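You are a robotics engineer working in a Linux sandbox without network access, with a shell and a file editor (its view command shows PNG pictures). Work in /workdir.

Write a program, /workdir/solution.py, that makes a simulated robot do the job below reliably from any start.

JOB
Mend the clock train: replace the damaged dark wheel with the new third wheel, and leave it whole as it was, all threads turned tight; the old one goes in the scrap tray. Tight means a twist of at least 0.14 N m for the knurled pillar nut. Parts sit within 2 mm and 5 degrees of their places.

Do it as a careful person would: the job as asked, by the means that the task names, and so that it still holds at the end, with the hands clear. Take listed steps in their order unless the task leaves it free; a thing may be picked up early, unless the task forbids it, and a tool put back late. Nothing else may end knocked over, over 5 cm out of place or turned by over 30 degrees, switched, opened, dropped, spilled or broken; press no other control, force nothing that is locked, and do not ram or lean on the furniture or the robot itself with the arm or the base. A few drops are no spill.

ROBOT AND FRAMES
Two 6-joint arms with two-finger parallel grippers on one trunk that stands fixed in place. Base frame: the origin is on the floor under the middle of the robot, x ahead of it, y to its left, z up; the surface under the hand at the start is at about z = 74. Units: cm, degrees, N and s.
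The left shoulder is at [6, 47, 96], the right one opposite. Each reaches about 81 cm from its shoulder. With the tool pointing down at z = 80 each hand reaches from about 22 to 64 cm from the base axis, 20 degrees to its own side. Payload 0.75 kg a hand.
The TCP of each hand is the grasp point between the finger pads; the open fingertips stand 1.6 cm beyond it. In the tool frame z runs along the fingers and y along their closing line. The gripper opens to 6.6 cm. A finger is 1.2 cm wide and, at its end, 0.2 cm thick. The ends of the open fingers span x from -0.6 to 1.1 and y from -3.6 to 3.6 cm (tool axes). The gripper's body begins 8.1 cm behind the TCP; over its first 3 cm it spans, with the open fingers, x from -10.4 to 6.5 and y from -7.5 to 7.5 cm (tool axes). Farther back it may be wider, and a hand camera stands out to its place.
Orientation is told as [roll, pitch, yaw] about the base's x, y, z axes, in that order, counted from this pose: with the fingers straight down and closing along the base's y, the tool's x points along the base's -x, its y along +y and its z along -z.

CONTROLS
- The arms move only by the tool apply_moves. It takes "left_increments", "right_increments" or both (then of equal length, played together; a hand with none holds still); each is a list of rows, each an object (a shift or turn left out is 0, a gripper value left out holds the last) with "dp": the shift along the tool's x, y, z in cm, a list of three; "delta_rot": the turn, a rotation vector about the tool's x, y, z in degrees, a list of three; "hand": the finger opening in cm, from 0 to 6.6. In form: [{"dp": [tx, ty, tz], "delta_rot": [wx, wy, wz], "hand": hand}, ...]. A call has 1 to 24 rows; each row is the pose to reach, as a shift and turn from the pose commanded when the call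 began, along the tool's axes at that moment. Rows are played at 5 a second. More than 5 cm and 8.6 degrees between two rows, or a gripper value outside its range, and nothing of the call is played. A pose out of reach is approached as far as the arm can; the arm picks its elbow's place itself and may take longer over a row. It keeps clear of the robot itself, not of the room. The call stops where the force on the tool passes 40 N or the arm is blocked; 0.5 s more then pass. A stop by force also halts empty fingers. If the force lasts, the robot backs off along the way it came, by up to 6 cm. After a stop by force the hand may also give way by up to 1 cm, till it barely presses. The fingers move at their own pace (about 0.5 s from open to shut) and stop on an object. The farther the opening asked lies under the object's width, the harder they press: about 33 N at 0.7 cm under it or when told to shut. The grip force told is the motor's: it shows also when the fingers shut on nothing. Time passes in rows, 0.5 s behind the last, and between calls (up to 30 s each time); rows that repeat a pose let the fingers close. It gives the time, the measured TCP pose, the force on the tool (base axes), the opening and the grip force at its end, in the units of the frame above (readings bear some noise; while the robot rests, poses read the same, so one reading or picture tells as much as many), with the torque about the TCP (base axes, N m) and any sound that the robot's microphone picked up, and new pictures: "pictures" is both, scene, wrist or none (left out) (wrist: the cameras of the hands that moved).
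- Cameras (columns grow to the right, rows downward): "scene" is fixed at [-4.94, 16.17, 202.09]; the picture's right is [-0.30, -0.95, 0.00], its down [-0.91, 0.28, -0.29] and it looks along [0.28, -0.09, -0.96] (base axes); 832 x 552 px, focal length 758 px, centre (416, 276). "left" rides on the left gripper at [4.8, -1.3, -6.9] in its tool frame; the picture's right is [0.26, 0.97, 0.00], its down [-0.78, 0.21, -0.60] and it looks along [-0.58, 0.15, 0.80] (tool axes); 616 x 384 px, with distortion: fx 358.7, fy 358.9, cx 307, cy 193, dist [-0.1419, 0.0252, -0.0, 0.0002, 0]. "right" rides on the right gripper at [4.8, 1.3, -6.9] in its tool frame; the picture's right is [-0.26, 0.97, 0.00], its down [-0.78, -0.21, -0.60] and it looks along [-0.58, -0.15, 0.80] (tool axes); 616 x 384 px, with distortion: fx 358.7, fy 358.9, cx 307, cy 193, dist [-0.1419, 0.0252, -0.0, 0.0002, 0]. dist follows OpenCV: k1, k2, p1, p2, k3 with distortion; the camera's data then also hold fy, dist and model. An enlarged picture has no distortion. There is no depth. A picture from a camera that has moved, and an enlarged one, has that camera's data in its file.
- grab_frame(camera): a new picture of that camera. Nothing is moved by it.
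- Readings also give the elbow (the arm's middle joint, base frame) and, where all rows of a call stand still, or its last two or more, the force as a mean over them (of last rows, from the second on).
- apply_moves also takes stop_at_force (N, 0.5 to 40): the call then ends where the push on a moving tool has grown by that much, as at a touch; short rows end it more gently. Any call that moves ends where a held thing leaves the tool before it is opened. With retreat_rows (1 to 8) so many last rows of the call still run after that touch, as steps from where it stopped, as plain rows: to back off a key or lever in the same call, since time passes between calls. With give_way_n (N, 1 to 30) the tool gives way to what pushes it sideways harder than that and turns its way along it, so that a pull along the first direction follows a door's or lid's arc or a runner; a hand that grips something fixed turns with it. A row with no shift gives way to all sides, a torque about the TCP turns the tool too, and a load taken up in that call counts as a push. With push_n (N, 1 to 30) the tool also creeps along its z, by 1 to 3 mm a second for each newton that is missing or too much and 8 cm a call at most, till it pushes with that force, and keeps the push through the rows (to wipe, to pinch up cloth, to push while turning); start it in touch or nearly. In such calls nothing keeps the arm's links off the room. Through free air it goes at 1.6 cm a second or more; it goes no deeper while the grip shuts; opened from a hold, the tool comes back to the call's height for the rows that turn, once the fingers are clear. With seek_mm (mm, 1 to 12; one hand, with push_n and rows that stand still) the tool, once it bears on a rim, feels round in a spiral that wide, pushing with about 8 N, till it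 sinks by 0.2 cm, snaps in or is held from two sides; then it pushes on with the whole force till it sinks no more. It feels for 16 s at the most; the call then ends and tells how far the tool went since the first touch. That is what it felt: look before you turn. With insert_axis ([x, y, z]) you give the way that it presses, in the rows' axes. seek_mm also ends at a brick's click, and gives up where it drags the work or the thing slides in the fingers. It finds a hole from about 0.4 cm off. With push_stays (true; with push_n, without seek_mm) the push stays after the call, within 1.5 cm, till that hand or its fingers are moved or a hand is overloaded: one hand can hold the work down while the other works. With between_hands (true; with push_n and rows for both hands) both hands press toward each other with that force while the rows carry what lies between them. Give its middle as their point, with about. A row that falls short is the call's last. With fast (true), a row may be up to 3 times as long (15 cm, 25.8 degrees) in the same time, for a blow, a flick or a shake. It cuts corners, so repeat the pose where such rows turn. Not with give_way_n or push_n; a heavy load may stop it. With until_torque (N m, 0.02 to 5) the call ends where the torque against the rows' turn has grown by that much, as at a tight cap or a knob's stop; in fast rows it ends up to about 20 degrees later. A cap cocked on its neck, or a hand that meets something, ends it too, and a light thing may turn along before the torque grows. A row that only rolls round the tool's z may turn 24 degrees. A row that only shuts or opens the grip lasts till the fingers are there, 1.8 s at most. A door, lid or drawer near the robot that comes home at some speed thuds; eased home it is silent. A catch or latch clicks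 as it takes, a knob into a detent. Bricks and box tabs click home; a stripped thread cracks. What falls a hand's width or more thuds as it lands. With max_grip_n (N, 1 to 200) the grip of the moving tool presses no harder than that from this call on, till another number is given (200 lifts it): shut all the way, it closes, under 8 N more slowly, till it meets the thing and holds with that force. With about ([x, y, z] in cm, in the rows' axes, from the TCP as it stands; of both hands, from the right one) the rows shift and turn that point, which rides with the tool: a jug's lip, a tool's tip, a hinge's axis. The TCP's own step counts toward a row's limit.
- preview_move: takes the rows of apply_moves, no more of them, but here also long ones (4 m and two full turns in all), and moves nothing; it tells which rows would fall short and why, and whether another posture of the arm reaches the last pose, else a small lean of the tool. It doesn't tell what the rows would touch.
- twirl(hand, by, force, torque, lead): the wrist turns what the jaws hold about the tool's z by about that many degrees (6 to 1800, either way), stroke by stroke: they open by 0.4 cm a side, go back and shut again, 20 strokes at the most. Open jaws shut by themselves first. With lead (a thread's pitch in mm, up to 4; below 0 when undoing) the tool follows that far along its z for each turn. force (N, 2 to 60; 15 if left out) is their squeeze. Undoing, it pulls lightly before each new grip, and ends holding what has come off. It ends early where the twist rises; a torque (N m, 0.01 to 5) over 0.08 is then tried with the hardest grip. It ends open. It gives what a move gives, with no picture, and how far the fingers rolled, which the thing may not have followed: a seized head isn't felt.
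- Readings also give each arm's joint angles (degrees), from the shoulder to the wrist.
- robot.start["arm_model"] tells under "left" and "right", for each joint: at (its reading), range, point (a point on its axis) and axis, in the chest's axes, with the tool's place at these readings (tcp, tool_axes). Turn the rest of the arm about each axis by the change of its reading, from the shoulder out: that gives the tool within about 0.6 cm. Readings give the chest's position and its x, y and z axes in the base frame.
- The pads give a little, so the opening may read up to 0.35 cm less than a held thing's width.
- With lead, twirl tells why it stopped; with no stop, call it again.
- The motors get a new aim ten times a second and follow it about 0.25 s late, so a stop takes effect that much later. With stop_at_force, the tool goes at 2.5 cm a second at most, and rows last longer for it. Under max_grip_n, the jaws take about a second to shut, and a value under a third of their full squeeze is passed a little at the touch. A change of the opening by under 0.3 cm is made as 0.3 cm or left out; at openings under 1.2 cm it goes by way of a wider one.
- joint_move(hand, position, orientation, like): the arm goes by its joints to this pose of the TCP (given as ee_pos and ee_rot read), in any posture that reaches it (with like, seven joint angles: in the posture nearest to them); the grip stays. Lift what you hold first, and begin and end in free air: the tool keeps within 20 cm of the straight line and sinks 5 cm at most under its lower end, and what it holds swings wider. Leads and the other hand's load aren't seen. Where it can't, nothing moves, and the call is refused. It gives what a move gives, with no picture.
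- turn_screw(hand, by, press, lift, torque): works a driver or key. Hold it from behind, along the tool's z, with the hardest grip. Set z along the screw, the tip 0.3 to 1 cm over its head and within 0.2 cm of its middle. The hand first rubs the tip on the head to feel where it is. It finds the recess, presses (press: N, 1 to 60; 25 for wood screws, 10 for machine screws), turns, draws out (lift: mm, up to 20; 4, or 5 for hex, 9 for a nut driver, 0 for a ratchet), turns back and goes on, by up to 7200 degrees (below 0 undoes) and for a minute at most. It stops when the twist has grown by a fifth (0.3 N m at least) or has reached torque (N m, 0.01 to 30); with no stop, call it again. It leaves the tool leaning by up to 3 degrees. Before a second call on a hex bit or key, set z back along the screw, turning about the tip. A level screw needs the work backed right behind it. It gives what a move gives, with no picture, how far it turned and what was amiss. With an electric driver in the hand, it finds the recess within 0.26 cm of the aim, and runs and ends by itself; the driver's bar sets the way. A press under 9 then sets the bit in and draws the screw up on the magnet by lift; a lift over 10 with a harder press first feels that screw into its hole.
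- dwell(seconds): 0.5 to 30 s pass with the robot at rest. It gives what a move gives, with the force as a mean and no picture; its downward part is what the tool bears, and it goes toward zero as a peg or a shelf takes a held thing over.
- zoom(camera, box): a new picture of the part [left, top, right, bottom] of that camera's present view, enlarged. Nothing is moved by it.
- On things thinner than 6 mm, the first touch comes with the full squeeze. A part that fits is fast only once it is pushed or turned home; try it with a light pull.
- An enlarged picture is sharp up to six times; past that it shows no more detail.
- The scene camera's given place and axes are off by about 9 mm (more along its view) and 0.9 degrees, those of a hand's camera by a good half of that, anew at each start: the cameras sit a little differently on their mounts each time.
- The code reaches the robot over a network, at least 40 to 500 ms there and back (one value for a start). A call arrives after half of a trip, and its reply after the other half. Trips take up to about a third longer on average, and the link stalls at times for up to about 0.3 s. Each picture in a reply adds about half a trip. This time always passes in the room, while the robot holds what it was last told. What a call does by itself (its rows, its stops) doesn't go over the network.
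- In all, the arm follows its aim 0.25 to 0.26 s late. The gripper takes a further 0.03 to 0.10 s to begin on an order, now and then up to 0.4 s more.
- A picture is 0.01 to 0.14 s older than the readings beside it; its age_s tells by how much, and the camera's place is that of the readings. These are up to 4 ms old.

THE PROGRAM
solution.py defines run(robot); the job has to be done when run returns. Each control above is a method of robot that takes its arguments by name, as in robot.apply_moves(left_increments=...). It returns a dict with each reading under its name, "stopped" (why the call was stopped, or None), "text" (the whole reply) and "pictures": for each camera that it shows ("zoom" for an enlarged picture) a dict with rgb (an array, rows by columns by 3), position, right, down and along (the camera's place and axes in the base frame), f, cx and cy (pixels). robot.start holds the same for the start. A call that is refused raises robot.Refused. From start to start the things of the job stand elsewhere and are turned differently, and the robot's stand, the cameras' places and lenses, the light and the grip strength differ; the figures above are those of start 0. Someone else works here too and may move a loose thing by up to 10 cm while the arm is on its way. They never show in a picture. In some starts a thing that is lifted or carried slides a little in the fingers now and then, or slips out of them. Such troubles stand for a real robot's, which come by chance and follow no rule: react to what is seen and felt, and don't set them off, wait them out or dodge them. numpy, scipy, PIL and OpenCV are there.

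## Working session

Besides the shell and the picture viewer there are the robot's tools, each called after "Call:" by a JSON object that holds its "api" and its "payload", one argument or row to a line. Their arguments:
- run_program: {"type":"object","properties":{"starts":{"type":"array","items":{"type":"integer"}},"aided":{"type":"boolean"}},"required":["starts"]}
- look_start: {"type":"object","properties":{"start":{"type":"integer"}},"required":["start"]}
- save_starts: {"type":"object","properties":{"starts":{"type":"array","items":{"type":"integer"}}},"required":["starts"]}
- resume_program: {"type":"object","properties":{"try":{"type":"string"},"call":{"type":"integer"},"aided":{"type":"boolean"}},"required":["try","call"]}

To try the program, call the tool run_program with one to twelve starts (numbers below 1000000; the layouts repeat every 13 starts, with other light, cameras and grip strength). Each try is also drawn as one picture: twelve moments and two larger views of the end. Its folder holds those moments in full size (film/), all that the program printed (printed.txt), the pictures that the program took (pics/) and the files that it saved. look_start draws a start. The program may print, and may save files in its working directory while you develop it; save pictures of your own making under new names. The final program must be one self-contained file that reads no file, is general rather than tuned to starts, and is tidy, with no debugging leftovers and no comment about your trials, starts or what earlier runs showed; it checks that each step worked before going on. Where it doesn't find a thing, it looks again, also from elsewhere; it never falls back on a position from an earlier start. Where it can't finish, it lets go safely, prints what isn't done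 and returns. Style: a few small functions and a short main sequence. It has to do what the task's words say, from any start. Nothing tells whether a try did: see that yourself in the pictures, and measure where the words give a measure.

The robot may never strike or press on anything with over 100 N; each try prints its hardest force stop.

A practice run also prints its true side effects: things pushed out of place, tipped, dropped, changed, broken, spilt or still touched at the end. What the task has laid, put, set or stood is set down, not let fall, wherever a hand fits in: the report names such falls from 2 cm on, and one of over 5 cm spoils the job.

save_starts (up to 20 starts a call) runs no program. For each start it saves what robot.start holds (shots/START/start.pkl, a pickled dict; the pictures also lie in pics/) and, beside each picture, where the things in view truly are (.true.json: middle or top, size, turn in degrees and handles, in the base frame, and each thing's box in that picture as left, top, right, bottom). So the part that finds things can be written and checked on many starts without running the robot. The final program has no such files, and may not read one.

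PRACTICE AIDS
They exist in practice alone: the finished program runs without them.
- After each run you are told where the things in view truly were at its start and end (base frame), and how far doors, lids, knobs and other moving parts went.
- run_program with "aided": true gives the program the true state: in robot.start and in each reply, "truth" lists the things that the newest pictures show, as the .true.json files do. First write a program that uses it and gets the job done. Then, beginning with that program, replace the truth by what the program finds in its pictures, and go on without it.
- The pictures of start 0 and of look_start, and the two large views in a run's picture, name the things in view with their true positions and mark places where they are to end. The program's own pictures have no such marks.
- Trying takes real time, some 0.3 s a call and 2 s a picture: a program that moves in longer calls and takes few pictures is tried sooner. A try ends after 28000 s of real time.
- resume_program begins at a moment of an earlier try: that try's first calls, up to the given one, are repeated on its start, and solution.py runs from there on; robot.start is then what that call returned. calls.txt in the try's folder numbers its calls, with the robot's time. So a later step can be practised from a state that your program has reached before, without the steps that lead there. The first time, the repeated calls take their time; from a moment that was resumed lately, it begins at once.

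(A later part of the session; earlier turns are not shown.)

```bash
cd /workdir && cat src/50_bench.py && cat dev/t27.py dev/env.py dev/t_common.py dev/f13.sh
```

```text
# ---------------------------------------------------------------- the things and the table

class Thing:
    """Something on the table: it has a shape, the rests in which it may lie, and a pose once it is found."""
    rests, pose, half_height, wobble, feet, least_edges = (np.eye(4),), None, 0, (1, 1, 8), np.zeros((1, 3)), 50
    astray = lodged = False

    def guesses(self, place):
        """For each rest, the ways in which it may lie at a place."""
        return [[spun(azimuth, (*place[:2], TABLE)) @ rest for azimuth in self.azimuths] for rest in self.rests]

    def middle(self, pose):
        return carry(pose, UP * self.half_height)

    def borne_out(self, view, pose):
        """The pose in which it lies by its marks, when its outline fits a view in the given one; or None."""
        return pose

    @property
    def bulk(self):
        """The room that it takes up."""
        return as_seen(self.shape, self.pose, self.pose[:3, 3] + UP * 50).moved(self.pose)


class Movement(Thing):
    name, azimuths = 'movement', range(0, 180, 8)

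    def __init__(self):
        self.fitted = {*ARBORS, 'bridge', *PILLARS}

    def shape(self, eye, up):
        return movement_shape(self.fitted)


class Tray(Thing):
    name, azimuths, floor = 'scrap tray', range(0, 180, 15), .4

    def shape(self, eye, up):
        return Shape([('red', slab(5.5, 6.5, .4, 0, 2.4))])

    def holds(self, place):
        return np.all(np.abs(carry(inverse(self.pose), place)[:2]) < (5, 6))

    @property
    def bulk(self):
        walls = [slab(.3, 6.5, .1, 0, 2.4) + (side * 5.2, 0, 0) for side in (-1, 1)]
        walls += [slab(5.5, .3, .1, 0, 2.4) + (0, side * 6.2, 0) for side in (-1, 1)]
        return Shape([('red', solid) for solid in walls + [slab(5.5, 6.5, .4, 0, self.floor)]]).moved(self.pose)


class Part(Thing):
    """A part of the movement, with the ways to hold it. A grasp is the tool's pose in the part's frame.

    Held at one of its leans, the part can be fitted; the other holds only serve to move it. It meets its hole
    or stud at the height entry over its seat, and is clear of all at the height lift. The fingers dig so much
    deeper than the grasp, if nothing is in their way. Where no hold fits, fingertips that stand drag_gap apart
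    draw it away, at the height drag_lift. After a mishap it is doubtful till it is picked up again.
    """
    spins = seat_spins = range(0, 360, 15)
    worn = doubtful = flipped = False
    other_holds, twist, sidestep, dig, step_back, look_back, roll, drag_gap, drag_lift = (), 1.5, 0, 0, 5, 0, 0, 0, 0

    def __init__(self, name, key, movement, place):
        self.name, self.key = name, key
        self.pose = self.seat = movement.pose @ frame(position=place)
        self.fitted = True

    @property
    def seated(self):
        """Its pose while it is fitted."""
        return self.seat

    def grasp(self, spin, lean, height=None):
        point = self.pad_point(lean)
        corner = (FINGERTIP + (.5, 0, 0) - point)[[0, 2]] @ heading(90 - abs(lean))[:2]
        return tool_pose(UP * (height or self.lowest_hold + corner), spin, lean, point)

    def pad_point(self, lean):
        return FINGERTIP

    def outline(self, pose):
        """The points on the table that it and the fingers round it need, when it lies in a pose."""
        return carry(spun(bearing(pose[:3, 0]), (*self.middle(pose)[:2], TABLE)), self.footprint)

    def touches(self):
        """The tool poses in which the fingertips can draw it away: on its top."""
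        top = np.r_[self.middle(self.pose)[:2], self.bulk.points[:, 2].max()]
        return [tool_pose(top, yaw, lean, FINGERTIP) for lean in (0, 15, 30, 45) for yaw in range(0, 360, 30)]

    def tipping(self, grasp):
        """How it is turned from its usual rest as it is set down with a grasp."""
        return np.eye(4)

    def blindness(self, poses):
        """How badly the camera would make the part out over its seat, from each of the tool poses."""
        return 0

    def seen_in(self, hand, view, pose):
        """Its pose, which is about the given one, as the camera of the hand that holds it shows it; or None."""
        view = view.without(fingers_shape(hand.gap).moved(hand.pose))
        return between_pads(view, self.shape, pose, hand.pose, (0, -10, 10))


class Nut(Part):
    """undone counts its turns from tight; after so many TURNS it only rests on its stud."""
    PITCH, TURNS, undone, look_back = .1, 6, 0, 18
    shape = staticmethod(nut_shape)
    width, opening, lowest_hold, half_height, least_edges = 2.16, 3.3, .27, .7, 16
    entry, lift, leans, azimuths = STUD_TOP - NUT_SEAT, 3., (0, 15, 23, 30, 37), range(0, 180, 15)
    footprint, feet = circle(1.7, 0), np.vstack([circle(.65, 0), cylinder(1.08, .3, 1.4)])
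    rests = np.eye(4), frame(turn([0, 180, 0]), UP * 1.4), frame(turn([0, 90, 0]), (-.7, 0, 1.08))
    other_holds = [(way * lean, .8) for lean in (57, 72, 90, 142) for way in (-1, 1)]

    def guesses(self, place):
        upright, upside_down, on_side = super().guesses(place)
        return [upright[:1], upside_down[:1], on_side] if self.astray else [upright[:1]]

    def borne_out(self, view, pose):
        """Where the end toward the camera is plain, it has no collar. On its side it has to stand out all round."""
        middle = carry(pose, UP * .85)
        if abs(pose[2, 2]) > .5:
            rings = middle + [circle(radius, .55) for radius in np.arange(.5, .83, .04)]
            light = sample(view.rgb.mean(2), view.project(rings))
            plain = not self.astray or np.median(np.ptp(light, axis=0)) < .125 * light.mean()
            return pose if plain == (pose[2, 2] > 0) else swung(pose, middle, pose[:3, 0] * 180)
        to_eye = view.pose[:3, 3] - middle
        toward, away = sorted((pose, swung(pose, middle, UP * 180)), key=lambda each: each[:3, 2] @ to_eye)
        face, collar = circle(.88, .3)[[4, 5, 6, 18, 19, 20]], circle(.6, .1)[[9, 10, 11, 13, 14, 15]]
        plain = view.colour(carry(toward, collar))[0] < 1.35 * view.colour(carry(toward, face))[0]
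        return None if view.share(middle + circle(2, 0), 'steel') > .25 else away if plain else toward

    @property
    def seated(self):
        return shifted(self.seat, UP * self.PITCH * np.clip(self.undone, 0, self.TURNS))

    def pad_point(self, lean):
        """Leaning pads reach past the stud, so that the knurl lies on them with all its height."""
        return FINGERTIP + ((lean / 100, 0, 0) if abs(lean) < 45 else (0, 0, -.5 if abs(lean) < 120 else -.1))

    def tipping(self, grasp):
        """Taken from its side or from below, it is set on its rim, and tips into the nearest rest by itself."""
        lean = angle(grasp[:3, 2], -UP)
        tipped = swung(np.eye(4), UP * self.half_height, (0, (lean - 36) * (lean > 45), 0))
        return shifted(tipped, -UP * carry(tipped, self.feet)[:, 2].min())

    def seen_in(self, hand, view, pose):
        """Only its top shows well, which tells the line of sight but neither the distance nor a tilt."""
        if angle(pose[:3, 2], -hand.pose[:3, 2]) > 45:
            return None
        colour = ' '.join(f'{value:.0f}' for value in view.colour(carry(pose, circle(.68, 1.4))))
        middle = carry(pose, UP * 1.4)
        top = Shape([(colour, circle(1, 1.4)), ('no ' + colour, circle(.32, 1.4))]).moved(pose)
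        slide, score = best_slide(view, top, view.project(top.points), 25, 1)
        eye = view.pose[:3, 3]
        seen = eye + unit(view.ray(view.project(middle) + slide)) * np.linalg.norm(middle - eye)
        return shifted(pose, seen - middle) if score > .2 else None


class Bridge(Part):
    width, opening, lowest_hold, half_height = 2., 3.4, .05, .2
    entry, lift, leans, azimuths = STUD_TOP - BRIDGE_SEAT, 4.5, (0, 12, 24), range(0, 360, 6)
    spins, seat_spins, twist, dig = (0, 180), (0,), .5, .4
    footprint = np.vstack([lattice((-9.7, -1, 0), (9.7, 1, 0)), lattice((-1, -1.8, 0), (1, 1.8, 0))])

    def shape(self, eye, up):
        return bridge_shape() + Shape([('no bright', circle(.17, .4, x)) for x in ARBORS.values()])

    def grasp(self, spin, lean, off_middle=None):
        return shifted(super().grasp(spin, lean), (off_middle or 0, 0, 0))

    def borne_out(self, view, pose):
        """Its long edges fit anywhere along it, so its pivot holes have to show. They have steel rims only on top."""
        rings = [[carry(pose, circle(radius, .4, x)) for radius in (.03, .12, .3, .7)] for x in ARBORS.values()]
        pixels = view.project(np.array(rings))
        _, green, blue = np.moveaxis(sample(view.rgb, pixels)[sample(view.valid, pixels)[:, :3].all((1, 2))] + 4, -1, 0)
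        if len(green) < 2 or np.any(green[:, :2].min((1, 2)) > .5 * np.median(green[:, 3], 1)):
            return None
        rim, body = np.median(np.log(green / blue), 2).mean(0)[2:]
        self.flipped = self.astray and rim > .6 * body
        return pose

    def seen_in(self, hand, view, pose):
        """Its edges are lost against the brass behind it, but its jewels always show between the fingers."""
        return between_pads(view, jewels_shape, pose, hand.pose, (0, -4, 4, -8, 8, -13, 13, -18, 18))


class Wheel(Part):
    width, opening, half_height, wobble, sidestep, step_back, least_edges = .6, 1.6, 3.3, (10, 10, 10), .2, 0, 62
    entry, lift, leans, azimuths = PLATE_TOP - WHEEL_SEAT, 8., (27, 34, 20), range(0, 360, 10)
    roll, look_back, drag_gap, drag_lift = 12, 28, 2, 3
    other_holds = [(-27, None)] + [(way * lean, height) for way in (-1, 1) for lean, height in (
        (45, None), (60, None), (75, None), (88, 5.5), (88, 1.5), (105, 1.5), (120, 1.5))]
    footprint = np.vstack([lattice((-3, -.8, 0), (3, .8, 0)), lattice((-1, -2.5, 0), (1.8, 2.5, 0))])

    def __init__(self, name, key, movement, worn=False):
        super().__init__(name, key, movement, (ARBORS[key], 0, WHEEL_SEAT))
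        radius, low, high = DISCS[key]
        self.worn, self.lowest_hold = worn, high + .5
        self.studs = Shape([(None, cylinder(.35, BRIDGE_SEAT, STUD_TOP, x)) for x in PILLARS]).moved(movement.pose)
        self.feet = np.vstack([circle(.15, 0), cylinder(radius, low, high), UP * 6.6])
        self.rests = [self.lying(tilt, height) for tilt, height in (
            (np.degrees(np.arctan2(low, radius - .15)), .13), (np.degrees(np.arctan2(6.6 - high, -radius)), None),
            (30, .1), (45, .1))]

    @staticmethod
    def lying(tilt, height):
        """The wheel tipped over by so much, with its middle over the origin; on its top pivot without a height."""
        axis = turn([0, tilt, 0])[:, 2]
        return frame(turn([0, tilt, 0]), (-3.3 * axis[0], 0, -6.6 * axis[2] if height is None else height))

    def shape(self, eye, up):
        return wheel_shape(self.key, 'dark' if self.worn else 'bright', eye)

    def borne_out(self, view, pose):
        """Its disc fits either way round. Which end is up shows in the arbor, and in how steeply that stands."""
        hub = carry(pose, UP * np.mean(DISCS[self.key][1:]))
        ways = sorted((pose, swung(pose, hub, pose[:3, 0] * 180)), key=lambda way: -way[2, 2])
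        fits = [refine(view, self.shape, way, frame(position=hub), [.3] * 3 + [6] * 3, (5, 3, 3)) for way in ways]
        tilt, usual, upended = (np.degrees(np.arccos(abs(each[2, 2]))) for each in (pose, *self.rests[:2]))
        bias = .16 * ramp(tilt, usual, upended) - .08 - .3 * ramp(tilt, 45, 38)
        best = int(np.log((fits[1].count + 1) / (fits[0].count + 1)) + bias > 0)
        return pose if ways[best] is pose else fits[best].pose

    def pad_point(self, lean):
        """The more the arbor crosses the pads, the farther back it has to lie."""
        return FINGERTIP - UP * max(56 - abs(90 - abs(lean)), 0) / 100

    def touches(self):
        """The fingertips are astride the top of its rim."""
        (radius, low, high), axis = DISCS[self.key], self.pose[:3, 2]
        top = carry(self.pose, UP * (low + high) / 2) + (radius - .6) * unit(UP - axis * axis[2])
        return [tool_pose(top, bearing(axis) + side, lean, FINGERTIP)
                for lean in range(-45, 46, 15) for side in (-90, 90)]

    def tipping(self, grasp):
        """Held from beyond its lower end, it is set on its rim, and tips into its rest by itself."""
        radius, low, _ = DISCS[self.key]
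        return swung(np.eye(4), np.array([radius, 0, low]), (0, 20 * (grasp[2, 2] > .1), 0))

    def blindness(self, poses):
        """Seen along the train, it has brass behind it."""
        return 1.5 * (poses[:, :3, 1] @ self.seat[:3, 1]) ** 4

    def standing_pose(self, views):
        """How it leans in its hole, and how clearly the bright top of its arbor shows that."""
        foot, tilts = carry(self.seat, UP * self.entry), lattice((-15, -15, 0), (15, 15, 0), .7)
        tilts = tilts[np.linalg.norm(tilts, axis=1) < 16.5]
        tops = foot + 5.4 * turn(tilts)[:, None, :, 2] + circle(.2, 0)
        gleam = np.mean([view.without(self.studs).gleam(tops + .15 * unit((view.pose[:3, 3] - foot) * [1, 1, 0]))
                         for view in views], (0, 2))
        best = np.argmax(gleam - np.linalg.norm(tilts, axis=1) / 100)
        return swung(self.seat, foot, tilts[best]), gleam[best]

    def lodged_pose(self, views, room):
        """How it lies among some points in the room, and how clearly its arbor's gleam in several views shows that.

        Random lines through the brightest points are scored, and the best are varied by less and less.
        """
        heights, random = np.arange(-.6, 7.3, .4), np.random.default_rng(0)
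        steel = (np.abs(heights - self.half_height) < 3.4) & (np.abs(heights - DISCS[self.key][2]) > .3)
        points = room[np.argsort(-sum(view.gleam(room) for view in views))[:1000]].repeat(80, 0)
        axes = unit(random.normal(size=points.shape))
        ends = points - axes * random.uniform(0, 6.6, (len(axes), 1))
        for spread in (.4, .3, .2, .15, .1, .05, 0):
            lines = ends[:, None] + axes[:, None] * heights[:, None]
            _, aside, up = carry(inverse(self.seat), ends + self.half_height * axes).T
            broadside = [1 - (axes @ unit(points[0] - view.pose[:3, 3])) ** 2 for view in views]
            scores = np.mean(np.array([view.gleam(lines) @ (2 * steel - 1) for view in views]) * broadside, 0)
            scores *= (axes[:, 2] < .94) * (np.abs(aside) < 6.5) * (up < 5.4) / steel.sum()
            best = np.argsort(-scores)[:300].repeat(30)
            ends, tops = (lines[best, k] + spread * random.normal(size=(len(best), 3)) for k in (0, -1))
            axes = unit(tops - ends)
            ends = ends - axes * heights[0]
        return frame(Rotation.align_vectors(axes[:1], [UP])[0].as_matrix(), ends[0]), scores.max()


class Bench:
    """The table as the scene camera shows it, in square cells: the mat, and how high leaflets and blocks may stand."""
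    CELL, CORNER, SIZE, BLOCK = .25, np.array([0, -70]), (380, 560), 2.

    def __init__(self, view, movement):
< truncated lines 284-391 >
...t sys,pickle,json,glob,time
sys.path.insert(0,'/workdir/dev')
import build
exec(compile(build.src,'sol','exec'))
from mont import mont
from plot import plot
np.set_printoptions(precision=2,suppress=True,linewidth=200)
def draw(fit,k=0,z=1,crop=0):
    view,shape,corners=fit.terms[k]; o,e,s=fit.matches[k]
    im=cv2.resize(view.rgb.astype(np.uint8),None,fx=z,fy=z,interpolation=cv2.INTER_CUBIC); at=o.at(view.pixels(corners(fit.x)))
    m=np.abs(np.sum((at-e)*o.normal,1))
    for p,ss,mm in zip(at,s,m):
        cv2.circle(im,tuple(np.round(((p+.5)*z-.5)*8).astype(int).tolist()),10,(0,255,0) if ss>.5 and mm<1.5 else (255,0,0) if ss>.5 else (0,80,255),-1,cv2.LINE_AA,3)
    if crop and len(at): im=cv2.getRectSubPix(im,(crop,crop),tuple(((at.min(0)+at.max(0))/2*z).tolist()))
    return im
def wire(view,shape,z=1,im=None):
    if im is None: im=cv2.resize(view.rgb.astype(np.uint8),None,fx=z,fy=z,interpolation=cv2.INTER_CUBIC)
    for m,c in shape.solids:
        h=cv2.convexHull((((view.project(c)+.5)*z-.5).clip(-5000,5000)*8).astype(np.int32)); cv2.polylines(im,[h],True,(0,255,255),1,cv2.LINE_AA,3)
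    return im
def rpose(r,h): return frame(Rotation.from_euler('xyz',r[h+'_ee_rot'],degrees=True).as_matrix()@TOOL_DOWN,r[h+'_ee_pos'])
def kview(k,fingers=True):
    v=View.__new__(View); v.rgb=k['rgb'].astype(np.float32); v.valid=k['valid']; v.f=k['f']; v.centre=k['centre']; v.contrasts={}
    v.pose=k['pose']@k['mount'] if 'mount' in k else k['vpose']
    return v.without(fingers_shape(k['gap']).moved(k['pose'])) if fingers and 'mount' in k else v
def shot(s):
    st=pickle.load(open(f'/workdir/shots/{s}/start.pkl','rb')); T=json.load(open(f'/workdir/shots/{s}/pics/000_scene.true.json'))['things']
    b=[t for t in T if t['name']=='train bridge'][0]; return st,T,spun(b['yaw'],b['centre'][:2]+[74])
def K(run,n): return pickle.load(open(glob.glob(f'/workdir/runs/{run}/k{n:03d}_*.pkl')[0],'rb'))
def kv(k):
    v=View.__new__(View); v.rgb=k['rgb'].astype(np.float32); v.valid=k['valid']; v.f=k['f']; v.centre=k['centre']; v.contrasts={}; v.pose=k['vpose']; return v
def savepng(ims,name,cols=2,size=None):
    size=size or ims[0].shape[1::-1]; ims=[cv2.resize(np.asarray(i).astype(np.uint8),size,interpolation=cv2.INTER_AREA) for i in ims]
    while len(ims)%cols: ims.append(np.zeros_like(ims[0]))
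    cv2.imwrite('/tmp/'+name+'.png',np.vstack([np.hstack(ims[i:i+cols]) for i in range(0,len(ims),cols)])[...,::-1])
def loadck(path):
    class U(pickle.Unpickler):
        def persistent_load(s, i): return None if i in('robot','none') else globals()[i[4:]]
    return U(open('/workdir/runs/' + path + '.ck', 'rb')).load()[1]
def plays(d):
    out=[]
    with open(f'/workdir/runs/{d}/plays.pkl','rb') as f:
        try:
            while 1: out.append(pickle.load(f))
        except EOFError: return out
import pickle, time
np.set_printoptions(precision=2, suppress=True, linewidth=200)
class Count:
    def __init__(s, robot, n=0): s.__dict__.update(r=robot, n=n, start=robot.start, Refused=robot.Refused, last=robot.start, truth={})
    def __getattr__(s, k):
        f = getattr(s.r, k)
        def g(**kw):
            s.n += 1; r = f(**kw)
            if 'time' in r: s.last = r
            if 'pictures' in r and r['pictures']: s.truth = r.get('truth', [])
            x = [l for l in r['text'].split('\n') if not l.startswith(('left', 'right', 'chest', 'time'))]
            if 'first touch: ' in r['text']: s.went = eval(r['text'].split('first touch: ')[1].split(']')[0] + ']')
            if x and k not in ('grab_frame', 'zoom'): print('   >>', ' | '.join(x).replace('; the commanded pose is now the measured one', '')[:200])
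            return r
        return g
class Pk(pickle.Pickler):
    def persistent_id(s, o):
        if isinstance(o, Count): return 'robot'
        if isinstance(o, (Fit, View)): return 'none'
        if isinstance(o, type) and o.__name__ in globals() and globals()[o.__name__] is o and o.__module__ == Hand.__module__: return 'cls:' + o.__name__
def checkpoint(robot, name, obj):
    with open(name + '.ck', 'wb') as f: Pk(f).dump((robot.n, obj))
    print('CHECKPOINT', name, 'call', robot.n, 't', robot.last['time'])
def restore(robot, path):
    class U(pickle.Unpickler):
        def persistent_load(s, i): return robot if i == 'robot' else None if i == 'none' else globals()[i[4:]]
    robot.n, obj = U(open('/workdir/runs/' + path + '.ck', 'rb')).load()
    for o in [obj] + obj.hands: o.__dict__.setdefault('gains', np.ones(3))
    return obj
KEEP = [0]
def keep(tag, view, **k):
    KEEP[0] += 1
    pickle.dump(dict(tag=tag, rgb=view.rgb.clip(0, 255).astype(np.uint8), valid=view.valid, f=view.f, centre=view.centre, vpose=view.pose, **k), open('k%03d_%s.pkl' % (KEEP[0], tag), 'wb'))
    return KEEP[0]
def tr(robot, *names): return [(*t['centre'], t['yaw'], t['tilt']) for t in robot.truth if any(n in t['name'] for n in names) and 'centre' in t]
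def trp(h, part):
    T = tr(h.robot, *short(part)); c = part.middle(h.pose @ h.hold); W = h.robot.W if 'W' in h.robot.__dict__ else None
    if not T or W is None: return ''
    t = min(T, key=lambda t: np.linalg.norm(carry(W, t[:3]) - c)); return 'err(tool) %s tilt %s' % (h.pose[:3, :3].T @ (carry(W, t[:3]) - c), t[4])
def short(p): return {'new': ['third'], 'damaged': ['damaged'], 'escape': ['escape'], 'train': ['bridge'], 'centre': ['centre']}.get(p.name.split()[0], ['nut'])
def wrapm(owner, name):
    def deco(w):
        f = getattr(owner, name) if not isinstance(owner, dict) else owner[name]
        def g(*a, **k): return w(f, *a, **k)
        if isinstance(owner, dict): owner[name] = g
        else: setattr(owner, name, g)
    return deco
FITS = []
Hand.squeeze = property(lambda h: h.reply[h.side + '_grasp_force'])
Hand.torque = property(lambda h: np.array(h.reply[h.side + '_ft_torque']))
@wrapm(Fit, '__init__')
def _(f, s, *a, **k): f(s, *a, **k); FITS.append(s); del FITS[:-8]
@wrapm(Hand, 'sight')
def _(f, h, view, shape):
    FITS.clear(); before = h.pose; ok = f(h, view, shape); fit = max(FITS, key=lambda e: e.merit)
    n = keep('look', view, side=h.side, pose=h.pose, mount=h.mount, gap=h.gap, hold=h.hold, part=h.part and h.part.name, solids=shape.solids, truth=h.robot.truth)
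    print('  sight k%d' % n, h.side[0], 't', h.robot.last['time'], ok, difference(h.pose, before), 'sup %.2f n %d' % (fit.support, fit.count), 'sd', np.sqrt(np.diag(fit.doubt))[:3]); return ok
@wrapm(Hand, 'find_mount')
def _(f, h, views):
    FITS.clear(); before = h.mount; ok = f(h, views); print('  mount', h.side, ok, difference(h.mount, before), 'sup %.2f' % max(e.support for e in FITS)); return ok
@wrapm(Hand, 'gauge')
def _(f, h, view, *a):
    FITS.clear(); before = h.hold; f(h, view, *a); ok = h.hold is not before; fit = max(FITS, key=lambda e: e.merit) if FITS else None; P = h.pose @ h.hold
    print('  gauge', ok, difference(h.hold, before), 'at', h.hold[:3, 3], 'sup %.2f n %d' % (fit.support, fit.count) if fit else '', 'tilt %.1f' % angle(P[:3, 2], UP), trp(h, h.part)); return ok
LOCATED = [None]
@wrapm(globals(), 'locate')
def _(f, *a): LOCATED[0] = f(*a); return LOCATED[0]
@wrapm(Workshop, 'spot')
def _(f, w, view, thing, place, *a):
    FITS.clear(); t = time.process_time(); pose = f(w, view, thing, place, *a); fit = LOCATED[0]
    n = keep('spot', view, name=thing.name, place=place, fitpose=fit.pose, others=[s.solids for s in w.others(thing)], truth=w.robot.truth)
    print('  spot k%d' % n, thing.name, pose is not None, thing.middle(fit.pose), 'az %.0f tilt %.0f' % (bearing(fit.pose[:3, 2 if 'wheel' in thing.name else 0]), angle(fit.pose[:3, 2], UP)), 'sup %.2f n %d cpu %.1f' % (fit.support, fit.count, time.process_time() - t)); return pose
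def state(h, tag, G=None, P=FINGERTIP):
    print(tag, 't', h.robot.last['time'], carry(h.pose, P) - (0 if G is None else carry(G, P)), 'gap', h.gap, h.squeeze, 'F', h.force, 'T', h.torque)
@wrapm(globals(), 'peck')
def _(f, w, h, seat):
    r = f(w, h, seat); v = h.picture(); n = keep('peck', v, side=h.side, pose=h.pose, mount=h.mount, gap=h.gap, hold=h.hold, part=h.part.name, seat=seat, truth=h.robot.truth)
    print(' PECK k%d' % n, 'aim', carry(inverse(h.part.seat), seat[:3, 3]), 'is', carry(inverse(h.part.seat), (h.pose @ h.hold)[:3, 3]), 'rise %.2f' % r, trp(h, h.part)); return r
@wrapm(Hand, 'settle')
def _(f, h, goal, point=FINGERTIP, *a, **k):
    t = h.robot.last['time']; r = f(h, goal, point, *a, **k); print('  settle', r, carry(h.pose, point) - carry(goal, point), difference(h.pose, goal)[3:], 'dt %.1f' % (h.robot.last['time'] - t)); return r
@wrapm(Wrench, 'stroke')
def _(f, s, *a, **k):
    h = s.hand; off = s.offset()
    try: return f(s, *a, **k)
    finally: print('   stroke t', h.robot.last['time'], 'undone %.2f J3 %.0f' % (s.nut.undone, h.joints[2]), off, s.offset(), 'F', h.force, 'Tz', h.torque[2], h.gap, h.squeeze, getattr(h, 'felt', ''))
@wrapm(Wrench, 'comes_off')
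def _(f, s):
    b = s.hand.pose; log = []; line = s.hand.line
    def spy(*a, **k): line(*a, **k); log.append('%.2f/%.0fN' % (carry(s.hand.pose - b, FINGERTIP)[2], s.hand.force[2]))
    s.hand.line = spy
    try: r = f(s)
    finally: del s.hand.line
    print('   pull', r, log); return r
@wrapm(Wrench, 'start_over')
def _(f, s): print('   START OVER', s.offset(), s.hand.gap); f(s)
@wrapm(Wrench, 'tighten')
def _(f, s, twist):
    near = lambda: (s.hand.picture(), min(tr(s.hand.robot, 'nut') or [(0, 0)], key=lambda t: np.linalg.norm(t[:2] - s.nut.seat[:2, 3])))[1]
    b = near(); r = f(s, twist); print('   tighten', r, '%.2f' % twist, 'T', s.hand.torque, 'axial %.2f' % (s.hand.torque @ -s.hand.pose[:3, 2]), b, near()); return r
@wrapm(globals(), 'attempt')
def _(f, w, step, part):
    print('==', step.__name__, part.name, 't', w.robot.last['time'], time.strftime('%H:%M')); f(w, step, part); checkpoint(w.robot, '%s%d' % (step.__name__, w.parts.index(part)), w)
@wrapm(globals(), 'fetch')
def _(f, w, part):
    h = w.busy if w.busy and w.busy.part is part else f(w, part); checkpoint(w.robot, 'held%d' % w.parts.index(part), w); return h
main = run
def go_on(robot, path):
    w = SHOP[0] = restore(robot, path); w.parts[4].worn = True
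    check_train(w); mend(w); w.park()
@wrapm(Hand, 'feel')
def _(f, h, point, place):
    b = h.pose; m = (place - carry(b, point)) @ b[:3, 1]; f(h, point, place); h.felt = '%.2f>%.2f' % (m, (place - carry(h.pose, point)) @ b[:3, 1])
@wrapm(Hand, 'play')
def _(f, h, aims, *a, **k):
    if 'seek_mm' not in k: return f(h, aims, *a, **k)
    out = unit((h.part.seat[:3, 3] - h.chain.shoulder) * [1, 1, 0]); B = np.array([out, np.cross(UP, out), UP])
    where = lambda: B @ (h.pose @ h.hold - h.part.seat)[:3, 3]
    print(' SEEK from', where(), 'F', h.force, 'lag', (h.aim - h.joints)[:3]); t = h.robot.last['time']; h.robot.went = None
    r = f(h, aims, *a, **k); h.robot.grab_frame(camera=h.side)
    print('   touch', where() - B @ h.robot.went if h.robot.went else None, 'end', where(), 'dt %.1f' % (h.robot.last['time'] - t), 'stopped', not r, 'F', h.force, trp(h, h.part)); return r
@wrapm(Hand, 'stay')
def _(f, h):
    p, t = h.pose, h.robot.last['time']; f(h); print('   stay', difference(h.pose, p)[:3], 'dt %.1f' % (h.robot.last['time'] - t), 'F', h.force)

@wrapm(Wheel, 'standing_pose')
def _(f, s, view):
    p = f(s, view)
    if s.key == 'centre' and len(view) == 1: print('  train k%d' % keep('train', view[0], seat=s.seat, fitted=[q.name for q in SHOP[0].parts if q.fitted], truth=SHOP[0].robot.truth, W=SHOP[0].robot.__dict__.get('W')))
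    print('  stands', s.name, '%.1f' % angle(p[0][:3, 2], UP), '%.2f' % p[1]); return p
@wrapm(globals(), 'straighten')
def _(f, w, wheel):
    tl = lambda: [(t['name'][:3], t['tilt']) for t in w.robot.truth if 'wheel' in t['name'] and t.get('tilt')]
    print(' STRAIGHTEN', wheel.name, '%.1f' % angle(wheel.pose[:3, 2], UP), tl(), 't', w.robot.last['time']); f(w, wheel); print('   done t', w.robot.last['time'])
@wrapm(Wheel, 'lodged_pose')
def _(f, s, views, room):
    ns = [keep('lodge', v, name=s.name, seat=s.seat, truth=SHOP[0].robot.truth) for v in views]; p = f(s, views, room)
    print(' LODGED', ns, s.name, (s.middle(p[0]), 'tilt %.0f score %.2f' % (angle(p[0][:3, 2], UP), p[1])), [(carry(SHOP[0].robot.W, t[:3]), t[4]) for t in tr(SHOP[0].robot, *short(s))]); return p
SHOP = [None]
@wrapm(Workshop, 'search_movement')
def _(f, w, wheel): SHOP[0] = w; return f(w, wheel)
@wrapm(globals(), 'drag')
def _(f, w, part, h, touch, way):
    b = part.middle(part.pose); print(' DRAG', part.name, h.side, b, way); f(w, part, h, touch, way); print('   dragged', part.middle(part.pose) - b)
@wrapm(globals(), 'let_go')
def _(f, w, h, part, pose, *gaps):
    f(w, h, part, pose, *gaps)
    if isinstance(part, Wheel) and pose is part.seat:
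        v = h.picture(); print('  left k%d' % keep('left', v, side=h.side, pose=h.pose, mount=h.mount, gap=h.gap, name=part.name, seat=part.seat, truth=h.robot.truth), [(t['name'][:3], t['tilt']) for t in w.robot.truth if 'wheel' in t['name'] and t.get('tilt')])
def logged(test):
    def run(robot):
        import traceback, sys
        with open('log.txt', 'w', buffering=1) as f, contextlib.redirect_stdout(f):
            try: test(Count(robot))
            except Exception: traceback.print_exc(file=f); print('CRASH')
        print(*[l[:150] for l in open('log.txt') if l.startswith(('CRASH', 'Stopped', 'Trying', 'LOST'))])
    return run
@wrapm(globals(), 'list_parts')
def _(f, w):
    SHOP[0] = w
    b = [t for t in w.robot.start.get('truth', []) if t['name'] == 'train bridge']
    if b: w.robot.W = w.movement.pose @ inverse(spun(b[0]['yaw'], (*b[0]['centre'][:2], 74)))
    return f(w)
@wrapm(globals(), 'resting_pose')
def _(f, w, h, part, grasp, holds, spare):
    t = time.process_time(); p = f(w, h, part, grasp, holds, spare)
    print('  rest', h.side[0], 'spare', spare, None if p is None else part.middle(p), '' if p is None else 'tool tilt %.0f slack %.1f' % (angle((p @ grasp)[:3, 2], -UP), h.chain.slack(p @ grasp)), 'cpu %.1f' % (time.process_time() - t)); return p
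PLAYS = []
@wrapm(Hand, 'play')
def _(f, h, aims, *a, **k):
    import sys
    names = []; fr = sys._getframe()
    while fr:
        if fr.f_code.co_name not in ('g', '_', 'play', 'follow'): names.append(fr.f_code.co_name)
        fr = fr.f_back
    rec = dict(side=h.side, t=h.robot.last['time'], aim0=h.aim, q0=h.joints, aims=np.array(aims), lag=h.lag.copy(), p0=h.pose, F0=h.force, part=h.part and h.part.name, gap=a[0] if a else k.get('gap'), opts=list(k), who=names[:3], hold=h.hold)
    try: return f(h, aims, *a, **k)
    finally:
        rec.update(aim1=h.aim, q1=h.joints, p1=h.pose, F1=h.force, T1=h.torque, stopped=h.reply.get('stopped'), t1=h.robot.last['time'])
        with open('plays.pkl', 'ab') as out: pickle.dump(rec, out)
cd /workdir; python3 dev/fake.py 0 1 2 3 4 5 6 > /tmp/f1.txt 2>&1 & python3 dev/fake.py 7 8 9 10 11 12 > /tmp/f2.txt 2>&1; wait; cat /tmp/f1.txt /tmp/f2.txt | cut -c1-230
```

```bash
cd /workdir && cat src/40_hand.py
```

```text
# ---------------------------------------------------------------- the arms

MOVING_JOINTS = [0, 1, 3, 4, 5, 6]
TRUNK_FRONT, TRUNK_TOP, LINK_RADIUS = 18.8, 86., 6.5
LEAST_BEND = 20  # The arm is straight where its elbow reads 11 degrees.


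class Chain:
    """An arm's kinematics, from the model that the robot gives."""

    def __init__(self, start, side):
        model = start['arm_model'][side]
        chest = frame(np.array(start['chest axes']).T, start['chest position'])
        self.at, self.limits = (np.array(model[key], float)[MOVING_JOINTS] for key in ('at', 'range'))
        self.points = carry(chest, model['point'])[MOVING_JOINTS]
        self.axes = np.array([unit(chest[:3, :3] @ model['axis'][j]) for j in MOVING_JOINTS])
        self.tool = chest @ frame(Rotation.from_matrix(np.array(model['tool_axes']).T).as_matrix(), model['tcp'])
        self.shoulder = self.points[1]
        self.arm_length = sum(np.linalg.norm(self.points[b] - self.points[a]) for a, b in ((1, 2), (2, 4)))
        self.hand_length = np.linalg.norm(self.tool[:3, 3] - self.points[4])

    def skeleton(self, joints):
        """The tool's pose, and the places and axes of the joints."""
        pose, points, axes = np.eye(4), [], []
        for point, axis, rotation in zip(self.points, self.axes, turn(self.axes * (joints - self.at)[:, None])):
            points.append(carry(pose, point))
            axes.append(pose[:3, :3] @ axis)
            pose = pose @ frame(rotation, point - rotation @ point)
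        return pose @ self.tool, points, axes

    def forward(self, joints):
        """The tool's pose, and its change (as nudged takes it) for a degree of each joint."""
        pose, points, axes = self.skeleton(joints)
        return pose, np.c_[np.radians(np.cross(axes, pose[:3, 3] - points)), axes].T

    def slack(self, pose):
        """How much farther the arm could stretch toward the wrist's place."""
        wrist = pose[..., :3, 3] - self.hand_length * pose[..., :3, 2]
        return self.arm_length - np.linalg.norm(wrist - self.shoulder, axis=-1)

    def usual_joints(self, goal):
        """A first guess of the joint angles for a pose."""
        outward = bearing(goal[:3, 3] - self.hand_length * goal[:3, 2] - self.shoulder)
        sense = np.sign(self.axes[0, 2])
        return np.array([sense * outward, 25, 60, 0, 85, wrap(sense * (outward - yaw_of(goal)))])

    def solve(self, goal, joints):
        """Joint angles near the given ones that reach the goal with the elbow still bent, or None."""
        if self.slack(goal) < .12:
            return None
        joints = np.array(joints, float)
        for _ in range(25):
            pose, slopes = self.forward(joints)
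            miss = difference(goal, pose)
            if np.abs(miss).max() < 1e-3:
                joints[5] = wrap(joints[5])
                inside = np.all((joints > self.limits[:, 0] + 3) & (joints < self.limits[:, 1] - 3))
                return joints if inside else None
            step = np.linalg.solve(slopes.T @ slopes + 1e-7 * np.eye(6), slopes.T @ miss)
            joints += step * min(1, 25 / np.abs(step).max())
            joints[2] = max(joints[2], LEAST_BEND - 6)
        return None


class Hand:
    """One arm with its gripper and camera.

    The readings are off, so their error is learnt from pictures of the movement: joint offsets, a shift
    of the base, and a rest that holds only near the last picture. The joints stick, so each is aimed beyond
    its goal by the lag that it has shown in that direction.
    """
    ERROR_SPREAD = np.r_[1.5, 1.5, 1.5, 3, 3, 3, 1.8, 1.8, .5, .07, .07, .07, .25, .25, .25]

    def __init__(self, robot, side):
        self.robot, self.side = robot, side
        self.chain = Chain(robot.start, side)
        self.error, self.error_doubt = np.zeros(15), np.diag(self.ERROR_SPREAD ** 2)
        self.lag = np.array([[-.29, -1.9, -1.05, -.1, -.08, -.25], [.29, -.45, -.12, .1, .08, .25]])
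        self.take(robot.start)
        self.aim = None
        self.last_sight = self.reading
        self.mount = inverse(self.reading) @ View(robot.start['pictures'][side]).pose
        self.gains = np.ones(3)
        self.home = tool_pose(self.chain.shoulder + (38, 0, 13), 0, 0)
        self.part, self.hold = None, None

    def take(self, reply):
        value = {key[len(self.side) + 1:]: item for key, item in reply.items() if key.startswith(self.side + '_')}
        self.reply = reply
        self.reading = frame(Rotation.from_euler('xyz', value['ee_rot'], degrees=True).as_matrix() @ TOOL_DOWN,
                             value['ee_pos'])
        self.gap, self.force = value['finger_gap'], np.array(value['wrist_force'])
        joints = np.array(value['joint angles'])[MOVING_JOINTS]
        finer = self.chain.solve(self.reading, joints)
        self.joints = joints if finer is None or np.abs(finer - joints).max() > 1 else finer

    def error_map(self, joints):
        return np.c_[self.chain.forward(joints)[1], np.eye(6)[:, :3], np.eye(6)]

    @property
    def pose(self):
        """Where the tool truly is."""
        return nudged(self.reading, self.error_map(self.joints) @ self.error)

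    def pose_at(self, joints):
        return nudged(self.chain.forward(joints)[0], self.error_map(joints) @ self.error)

    def clear_of_trunk(self, joints, gap, spare=0.):
        points = carry(self.chain.forward(joints)[0], np.vstack([finger_points(round(gap, 1)), GRIPPER_BODY]))
        return not np.any((points[:, 0] < TRUNK_FRONT + spare) & (points[:, 2] < TRUNK_TOP))

    def hides(self, pose, eye, points):
        """The share of some points that the arm hides from an eye, with the tool at a pose."""
        joints = self.chain.skeleton(self.joints_for(pose))[1][1:] + [pose[:3, 3]]
        links = np.vstack(np.linspace(joints[:-1], joints[1:], 8)) - eye
        along = np.maximum(links @ unit(points - eye).T, 0)
        return np.mean(np.min(np.sum(links ** 2, 1)[:, None] - along ** 2, 0) < LINK_RADIUS ** 2)

    def lowest_points(self):
        """Points on the fingers and their load, in the tool's frame."""
        return np.vstack([finger_points(round(self.gap, 1))] + ([self.load.points] if self.part else []))

    @property
    def load(self):
        """The shape of the part that is held, in the tool's frame."""
        return self.part.shape(carry(inverse(self.hold), self.mount[:3, 3]), UP).moved(self.hold)

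    def joints_for(self, goal, near=None):
        """The joint readings at which the tool is truly at the goal, or None."""
        joints = self.chain.usual_joints(goal) if near is None else near
        for _ in range(3 if near is None else 2):
            if joints is not None:
                joints = self.chain.solve(nudged(goal, -self.error_map(joints) @ self.error), joints)
        return joints

    def doubt_here(self):
        """Lets the local part of the error fade with the way gone since the last picture."""
        gone = difference(self.reading, self.last_sight)
        keep = np.r_[np.ones(9), np.full(6, .9 * np.exp(-np.linalg.norm(gone / [8, 8, 8, 30, 30, 30])))]
        self.error = self.error * keep
        self.error_doubt = self.error_doubt * np.outer(keep, keep) + np.diag((1 - keep ** 2) * self.ERROR_SPREAD ** 2)
        self.last_sight = self.reading
        slopes = self.error_map(self.joints)
        return slopes @ self.error_doubt @ slopes.T

    def learn(self, change, doubt):
        """Takes in that the tool was seen at nudged(self.pose, change)."""
        slopes = self.error_map(self.joints)
        gain = self.error_doubt @ slopes.T @ np.linalg.inv(slopes @ self.error_doubt @ slopes.T + doubt)
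        self.error = self.error + gain @ change
        self.error_doubt = self.error_doubt - gain @ slopes @ self.error_doubt

    def jump(self, aim):
        """Goes by its joints to a set of joint angles, which makes the commanded pose known."""
        pose = self.chain.forward(aim)[0]
        angles = Rotation.from_matrix(pose[:3, :3] @ TOOL_DOWN).as_euler('xyz', degrees=True)
        self.take(self.robot.joint_move(hand=self.side, position=pose[:3, 3].tolist(), orientation=angles.tolist(),
                                        like=np.insert(aim, 2, 0).tolist()))
        self.aim = aim

    def stay(self):
        """Makes the commanded pose known again, as one that leaves the joints where they are."""
        self.jump(self.joints + self.lag.mean(0))

    def play(self, aims, gap=None, fast=False, **options):
        """Commands a row for each set of joint angles, more where the step is long; tells whether all were played."""
        rows, start = [], self.aim
        for aim in aims:
            count = self.rows_between(start, aim, *((13, 25.4) if fast else (4.6, 8.2)))
            rows += list(np.linspace(start, aim, count + 1)[1:])
            start = aim
        for first in range(0, len(rows), 24):
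            back = inverse(self.chain.forward(self.aim)[0])
            steps = [back @ self.chain.forward(row)[0] for row in rows[first:first + 24]]
            increments = [{'dp': step[:3, 3].tolist(), 'delta_rot': turn_of(step[:3, :3]).tolist(),
                           **({} if gap is None else {'hand': float(gap)})} for step in steps]
            self.take(self.robot.apply_moves(**{self.side + '_increments': increments}, fast=fast, **options))
            self.aim, stopped = rows[first:first + 24][-1], self.reply['stopped']
            if stopped or 'push_n' in options:
                self.stay()
            if self.part and gap is None and self.gap < self.part.width - .4:
                part, self.part = self.part, None
                raise Lost(f'the {part.name} slipped out of the fingers')
            if stopped:
                return False
        return True

    def rows_between(self, start, end, shift, swing):
        """How many rows it takes from one set of joint angles to another, by at most so much a row."""
        poses = [self.chain.forward(q)[0] for q in np.linspace(start, end, int(np.abs(end - start).max() / 30) + 2)]
        steps = np.array([difference(b, a) for a, b in zip(poses, poses[1:])])
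        size = np.max(np.linalg.norm(steps.reshape(-1, 2, 3), axis=2) / [shift, swing])
        return max(1, int(np.ceil(size * len(steps) * (1 if len(steps) == 1 and size <= 1 else 1.06))))

    def aim_at(self, joints, before):
        """What to command to get from one set of joint angles to another."""
        return joints + self.lag.mean(0) + np.clip((joints - before) / .03, -1, 1) * (self.lag[1] - self.lag[0]) / 2

    def note_lag(self, before, ways):
        """Learns from the joints that were to move in free air, each up (1) or down (-1)."""
        for j in np.flatnonzero(ways):
            edge = int(ways[j] > 0)
            change = self.aim[j] - self.joints[j] - self.lag[edge, j]
            if (self.joints[j] - before[j]) * ways[j] > .1 or change * ways[j] > 0 or j > 2:
                self.lag[edge, j] += .25 * np.clip(change, -.6, .6)
                self.lag[1 - edge, j] += (.25 if j > 2 else .1) * np.clip(change, -.6, .6)

    def aims_along(self, path, least=0.):
        """What to command for a path of joint angles; a joint that moves by less than least in all is left slack."""
        return [self.aim_at(b, np.where(np.ptp(path, axis=0) > least, a, b)) for a, b in zip(path, path[1:])]

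    def follow(self, path, speed=4., free=True, **options):
        """Goes through a list of joint angles, by speed cm a row."""
        rows = [self.joints]
        for joints in path:
            count = self.rows_between(rows[-1], joints, speed, min(7.5, 4 * speed))
            rows += list(np.linspace(rows[-1], joints, count + 1)[1:])
        aims = self.aims_along(rows)
        done = self.play(aims + aims[-1:], **options)
        if free and done and np.abs(self.joints - path[-1]).max() > 3.5:
            self.jump(self.aim_at(path[-1], self.joints))
        if free and (not done or np.abs(self.joints - path[-1]).max() > 5):
            self.stay()
            raise Failed(f'the {self.side} arm was held up on its way')
        if free:
            last_leg = path[-1] - ([rows[0]] + list(path))[-2]
            self.note_lag(rows[0], np.sign(last_leg) * (np.abs(last_leg) > .3))
        return done

    def through(self, poses):
        """The present joint angles, and those that lead on through some true poses."""
        path = [self.joints]
        for pose in poses:
            path.append(self.joints_for(pose, path[-1]))
            if path[-1] is None:
                raise Failed(f'a way is out of the {self.side} arm\'s reach')
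        return path

    def straight(self, start, goal, joints):
        """The joint angles along the straight way between two true poses, or None."""
        way, path = difference(goal, start), [joints]
        count = int(max(np.linalg.norm(way[:3]) / 3, np.linalg.norm(way[3:]) / 8)) + 1
        for share in np.arange(1, count + 1) / count:
            path.append(self.joints_for(nudged(start, way * share), path[-1]))
            if path[-1] is None:
                return None
        return path[1:]

    def line(self, goal, **options):
        """Goes straight to a true pose."""
        path = self.straight(self.pose, goal, self.joints)
        if path is None:
            raise Failed(f'a place is out of the {self.side} arm\'s reach')
        return self.follow(path, **options)

    def slopes_at(self, point):
        """How a point of the tool shifts, and how the tool turns, for a degree of each joint."""
        pose, slopes = self.chain.forward(self.joints)
        slopes[:3] += np.radians(np.cross(slopes[3:].T, pose[:3, :3] @ point)).T
        return slopes

    def settle(self, goal, point=FINGERTIP, across=.07, height=.12, twist=1.5, tries=5):
        """Brings a point of the tool to its place in the goal pose; the wrist takes up what the arm cannot."""
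        target = carry(goal, point)
        for _ in range(tries):
            pose = self.pose
            miss = np.r_[target - carry(pose, point), difference(goal, pose)[3:]]
            if np.linalg.norm(miss[:2]) < across and abs(miss[2]) < height and np.linalg.norm(miss[3:]) < twist:
                return True
            step = self.best_step(self.slopes_at(point), miss, np.r_[across / 3, across / 3, height, [twist / 2] * 3])
            before = self.joints
            if not self.play([self.aim_at(before + step, before)]):
                return False
            self.note_lag(before, np.sign(step))
        return False

    @staticmethod
    def best_step(slopes, miss, tolerance):
        """The joint step that best cancels a miss, leaving out the joints that would have too little to do."""
        least, used = np.array([.15, .15, .25, 0, 0, .3]), np.ones(6, bool)
        while True:
            step = np.zeros(6)
            step[used] = np.linalg.lstsq(slopes[:, used] / tolerance[:, None], miss / tolerance, rcond=None)[0]
            idle = used & (np.abs(step) < least)
            if not idle.any():
                return step
            used[np.argmax(np.where(idle, 1 - np.abs(step) / (least + 1e-9), -1))] = False

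    def relax(self):
        """Stops pressing on what the tool touches."""
        self.play([self.joints + self.lag.mean(0)])

    def grip(self, gap):
        self.play([self.aim] * 2, gap)

    def seize(self, part, grasp):
        """Notes that the fingers have shut on a part, which they were to take with a grasp."""
        slide = difference(inverse(self.pose) @ part.pose, inverse(grasp)) * [1, 0, 1, 0, 1, 0]
        self.part, self.hold = part, nudged(inverse(grasp), slide)

    def picture(self):
        view = View(self.robot.grab_frame(camera=self.side)['pictures'][self.side], self.gains)
        view.pose = self.pose @ self.mount
        return view

    def unhidden(self, view):
        """A picture of this hand less what the fingers and their load hide."""
        shape = fingers_shape(self.gap) + self.load if self.part else fingers_shape(self.gap)
        return view.without(shape.moved(self.pose))

    def find_mount(self, latest):
        """Finds how the camera sits, from the open fingers in its first and its latest picture."""
        views = [View(self.robot.start['pictures'][self.side], self.gains), latest]
        shape, given = fingers_shape(self.gap), self.mount
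        trials = []
        for depth in np.arange(-1.5, 1.6, .3):
            points = carry(inverse(shifted(given, given[:3, 2] * depth)), shape.points)
            for view in views:
                slide, score = best_slide(view, shape, view.pixels(points), 64, 3)
                trials.append((score, given[:3, 2] * depth - given[:3, :2] @ slide / view.f * points[0, 2]))
        terms = [(view, shape, lambda x: carry(inverse(nudged(given, x)), shape.points)) for view in views]
        fits = [Fit(terms, [.6] * 3 + [.35] * 3, np.r_[shift, 0, 0, 0], (16, 10, 5, 3, 3))
                for _, shift in sorted(trials, key=lambda trial: -trial[0])[:4]]
        best = max(fits, key=lambda fit: fit.support)
        if best.support > .6:
            self.mount = nudged(given, best.x)
        return best.support > .6

    def sight(self, view, shape):
        """Corrects the tool's place, and the view's, from a picture of a shape that stands in the room."""
        spread = np.sqrt(np.diag(self.doubt_here())) + [.08, .08, .08, .3, .3, .3]
        pose, seen = self.pose, self.unhidden(view)
        terms = [(seen, shape, lambda x: carry(inverse(nudged(pose, x) @ self.mount), shape.points))]
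        fits = [Fit(terms, spread, reaches=(8, 5, 3, 3))]
        lost = spread[3:].max() > 1.5
        if lost or fits[0].support < .5:
            for yaw in (-7, -3.5, 0, 3.5, 7) if lost else (0,):
                turned = swung(pose, shape.points.mean(0), UP * yaw)
                pixels = seen.pixels(terms[0][2](difference(turned, pose)))
                slide, _ = best_slide(seen, shape, pixels, 130 if lost else 40, 4)
                camera = turned @ self.mount
                swing = camera[:3, :2] @ np.degrees([slide[1], -slide[0]]) / view.f
                start = difference(swung(turned, camera[:3, 3], swing), pose)
                fits.append(Fit(terms, spread + [.2, .2, .2, .7, .7, .7], start, (20, 12, 8, 5, 3, 3)))
        fit = max(fits, key=lambda each: each.merit)
        if fit.support < (.55 if lost else .4) or fit.count < (120 if lost else 20):
            return False
        self.learn(fit.x, fit.doubt + np.diag([.01, .01, .01, .03, .03, .03]) ** 2)
        view.pose = self.pose @ self.mount
        return True

    def gauge(self, view):
        """Measures how the held part sits between the pads, if a view shows it well enough."""
        seen = self.part.seen_in(self, view, self.pose @ self.hold)
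        if seen is not None:
            self.hold = inverse(self.pose) @ seen

    def feel(self, point, place):
        """Corrects the tool's place from the fingers having shut on something fixed, midway between them."""
        self.doubt_here()
        across = np.r_[self.pose[:3, 1], 0, 0, 0]
        miss = (place - carry(self.pose, point)) @ across[:3]
        self.learn(miss * across, 1e3 * (np.eye(6) - np.outer(across, across)) + .06 ** 2 * np.eye(6))
```

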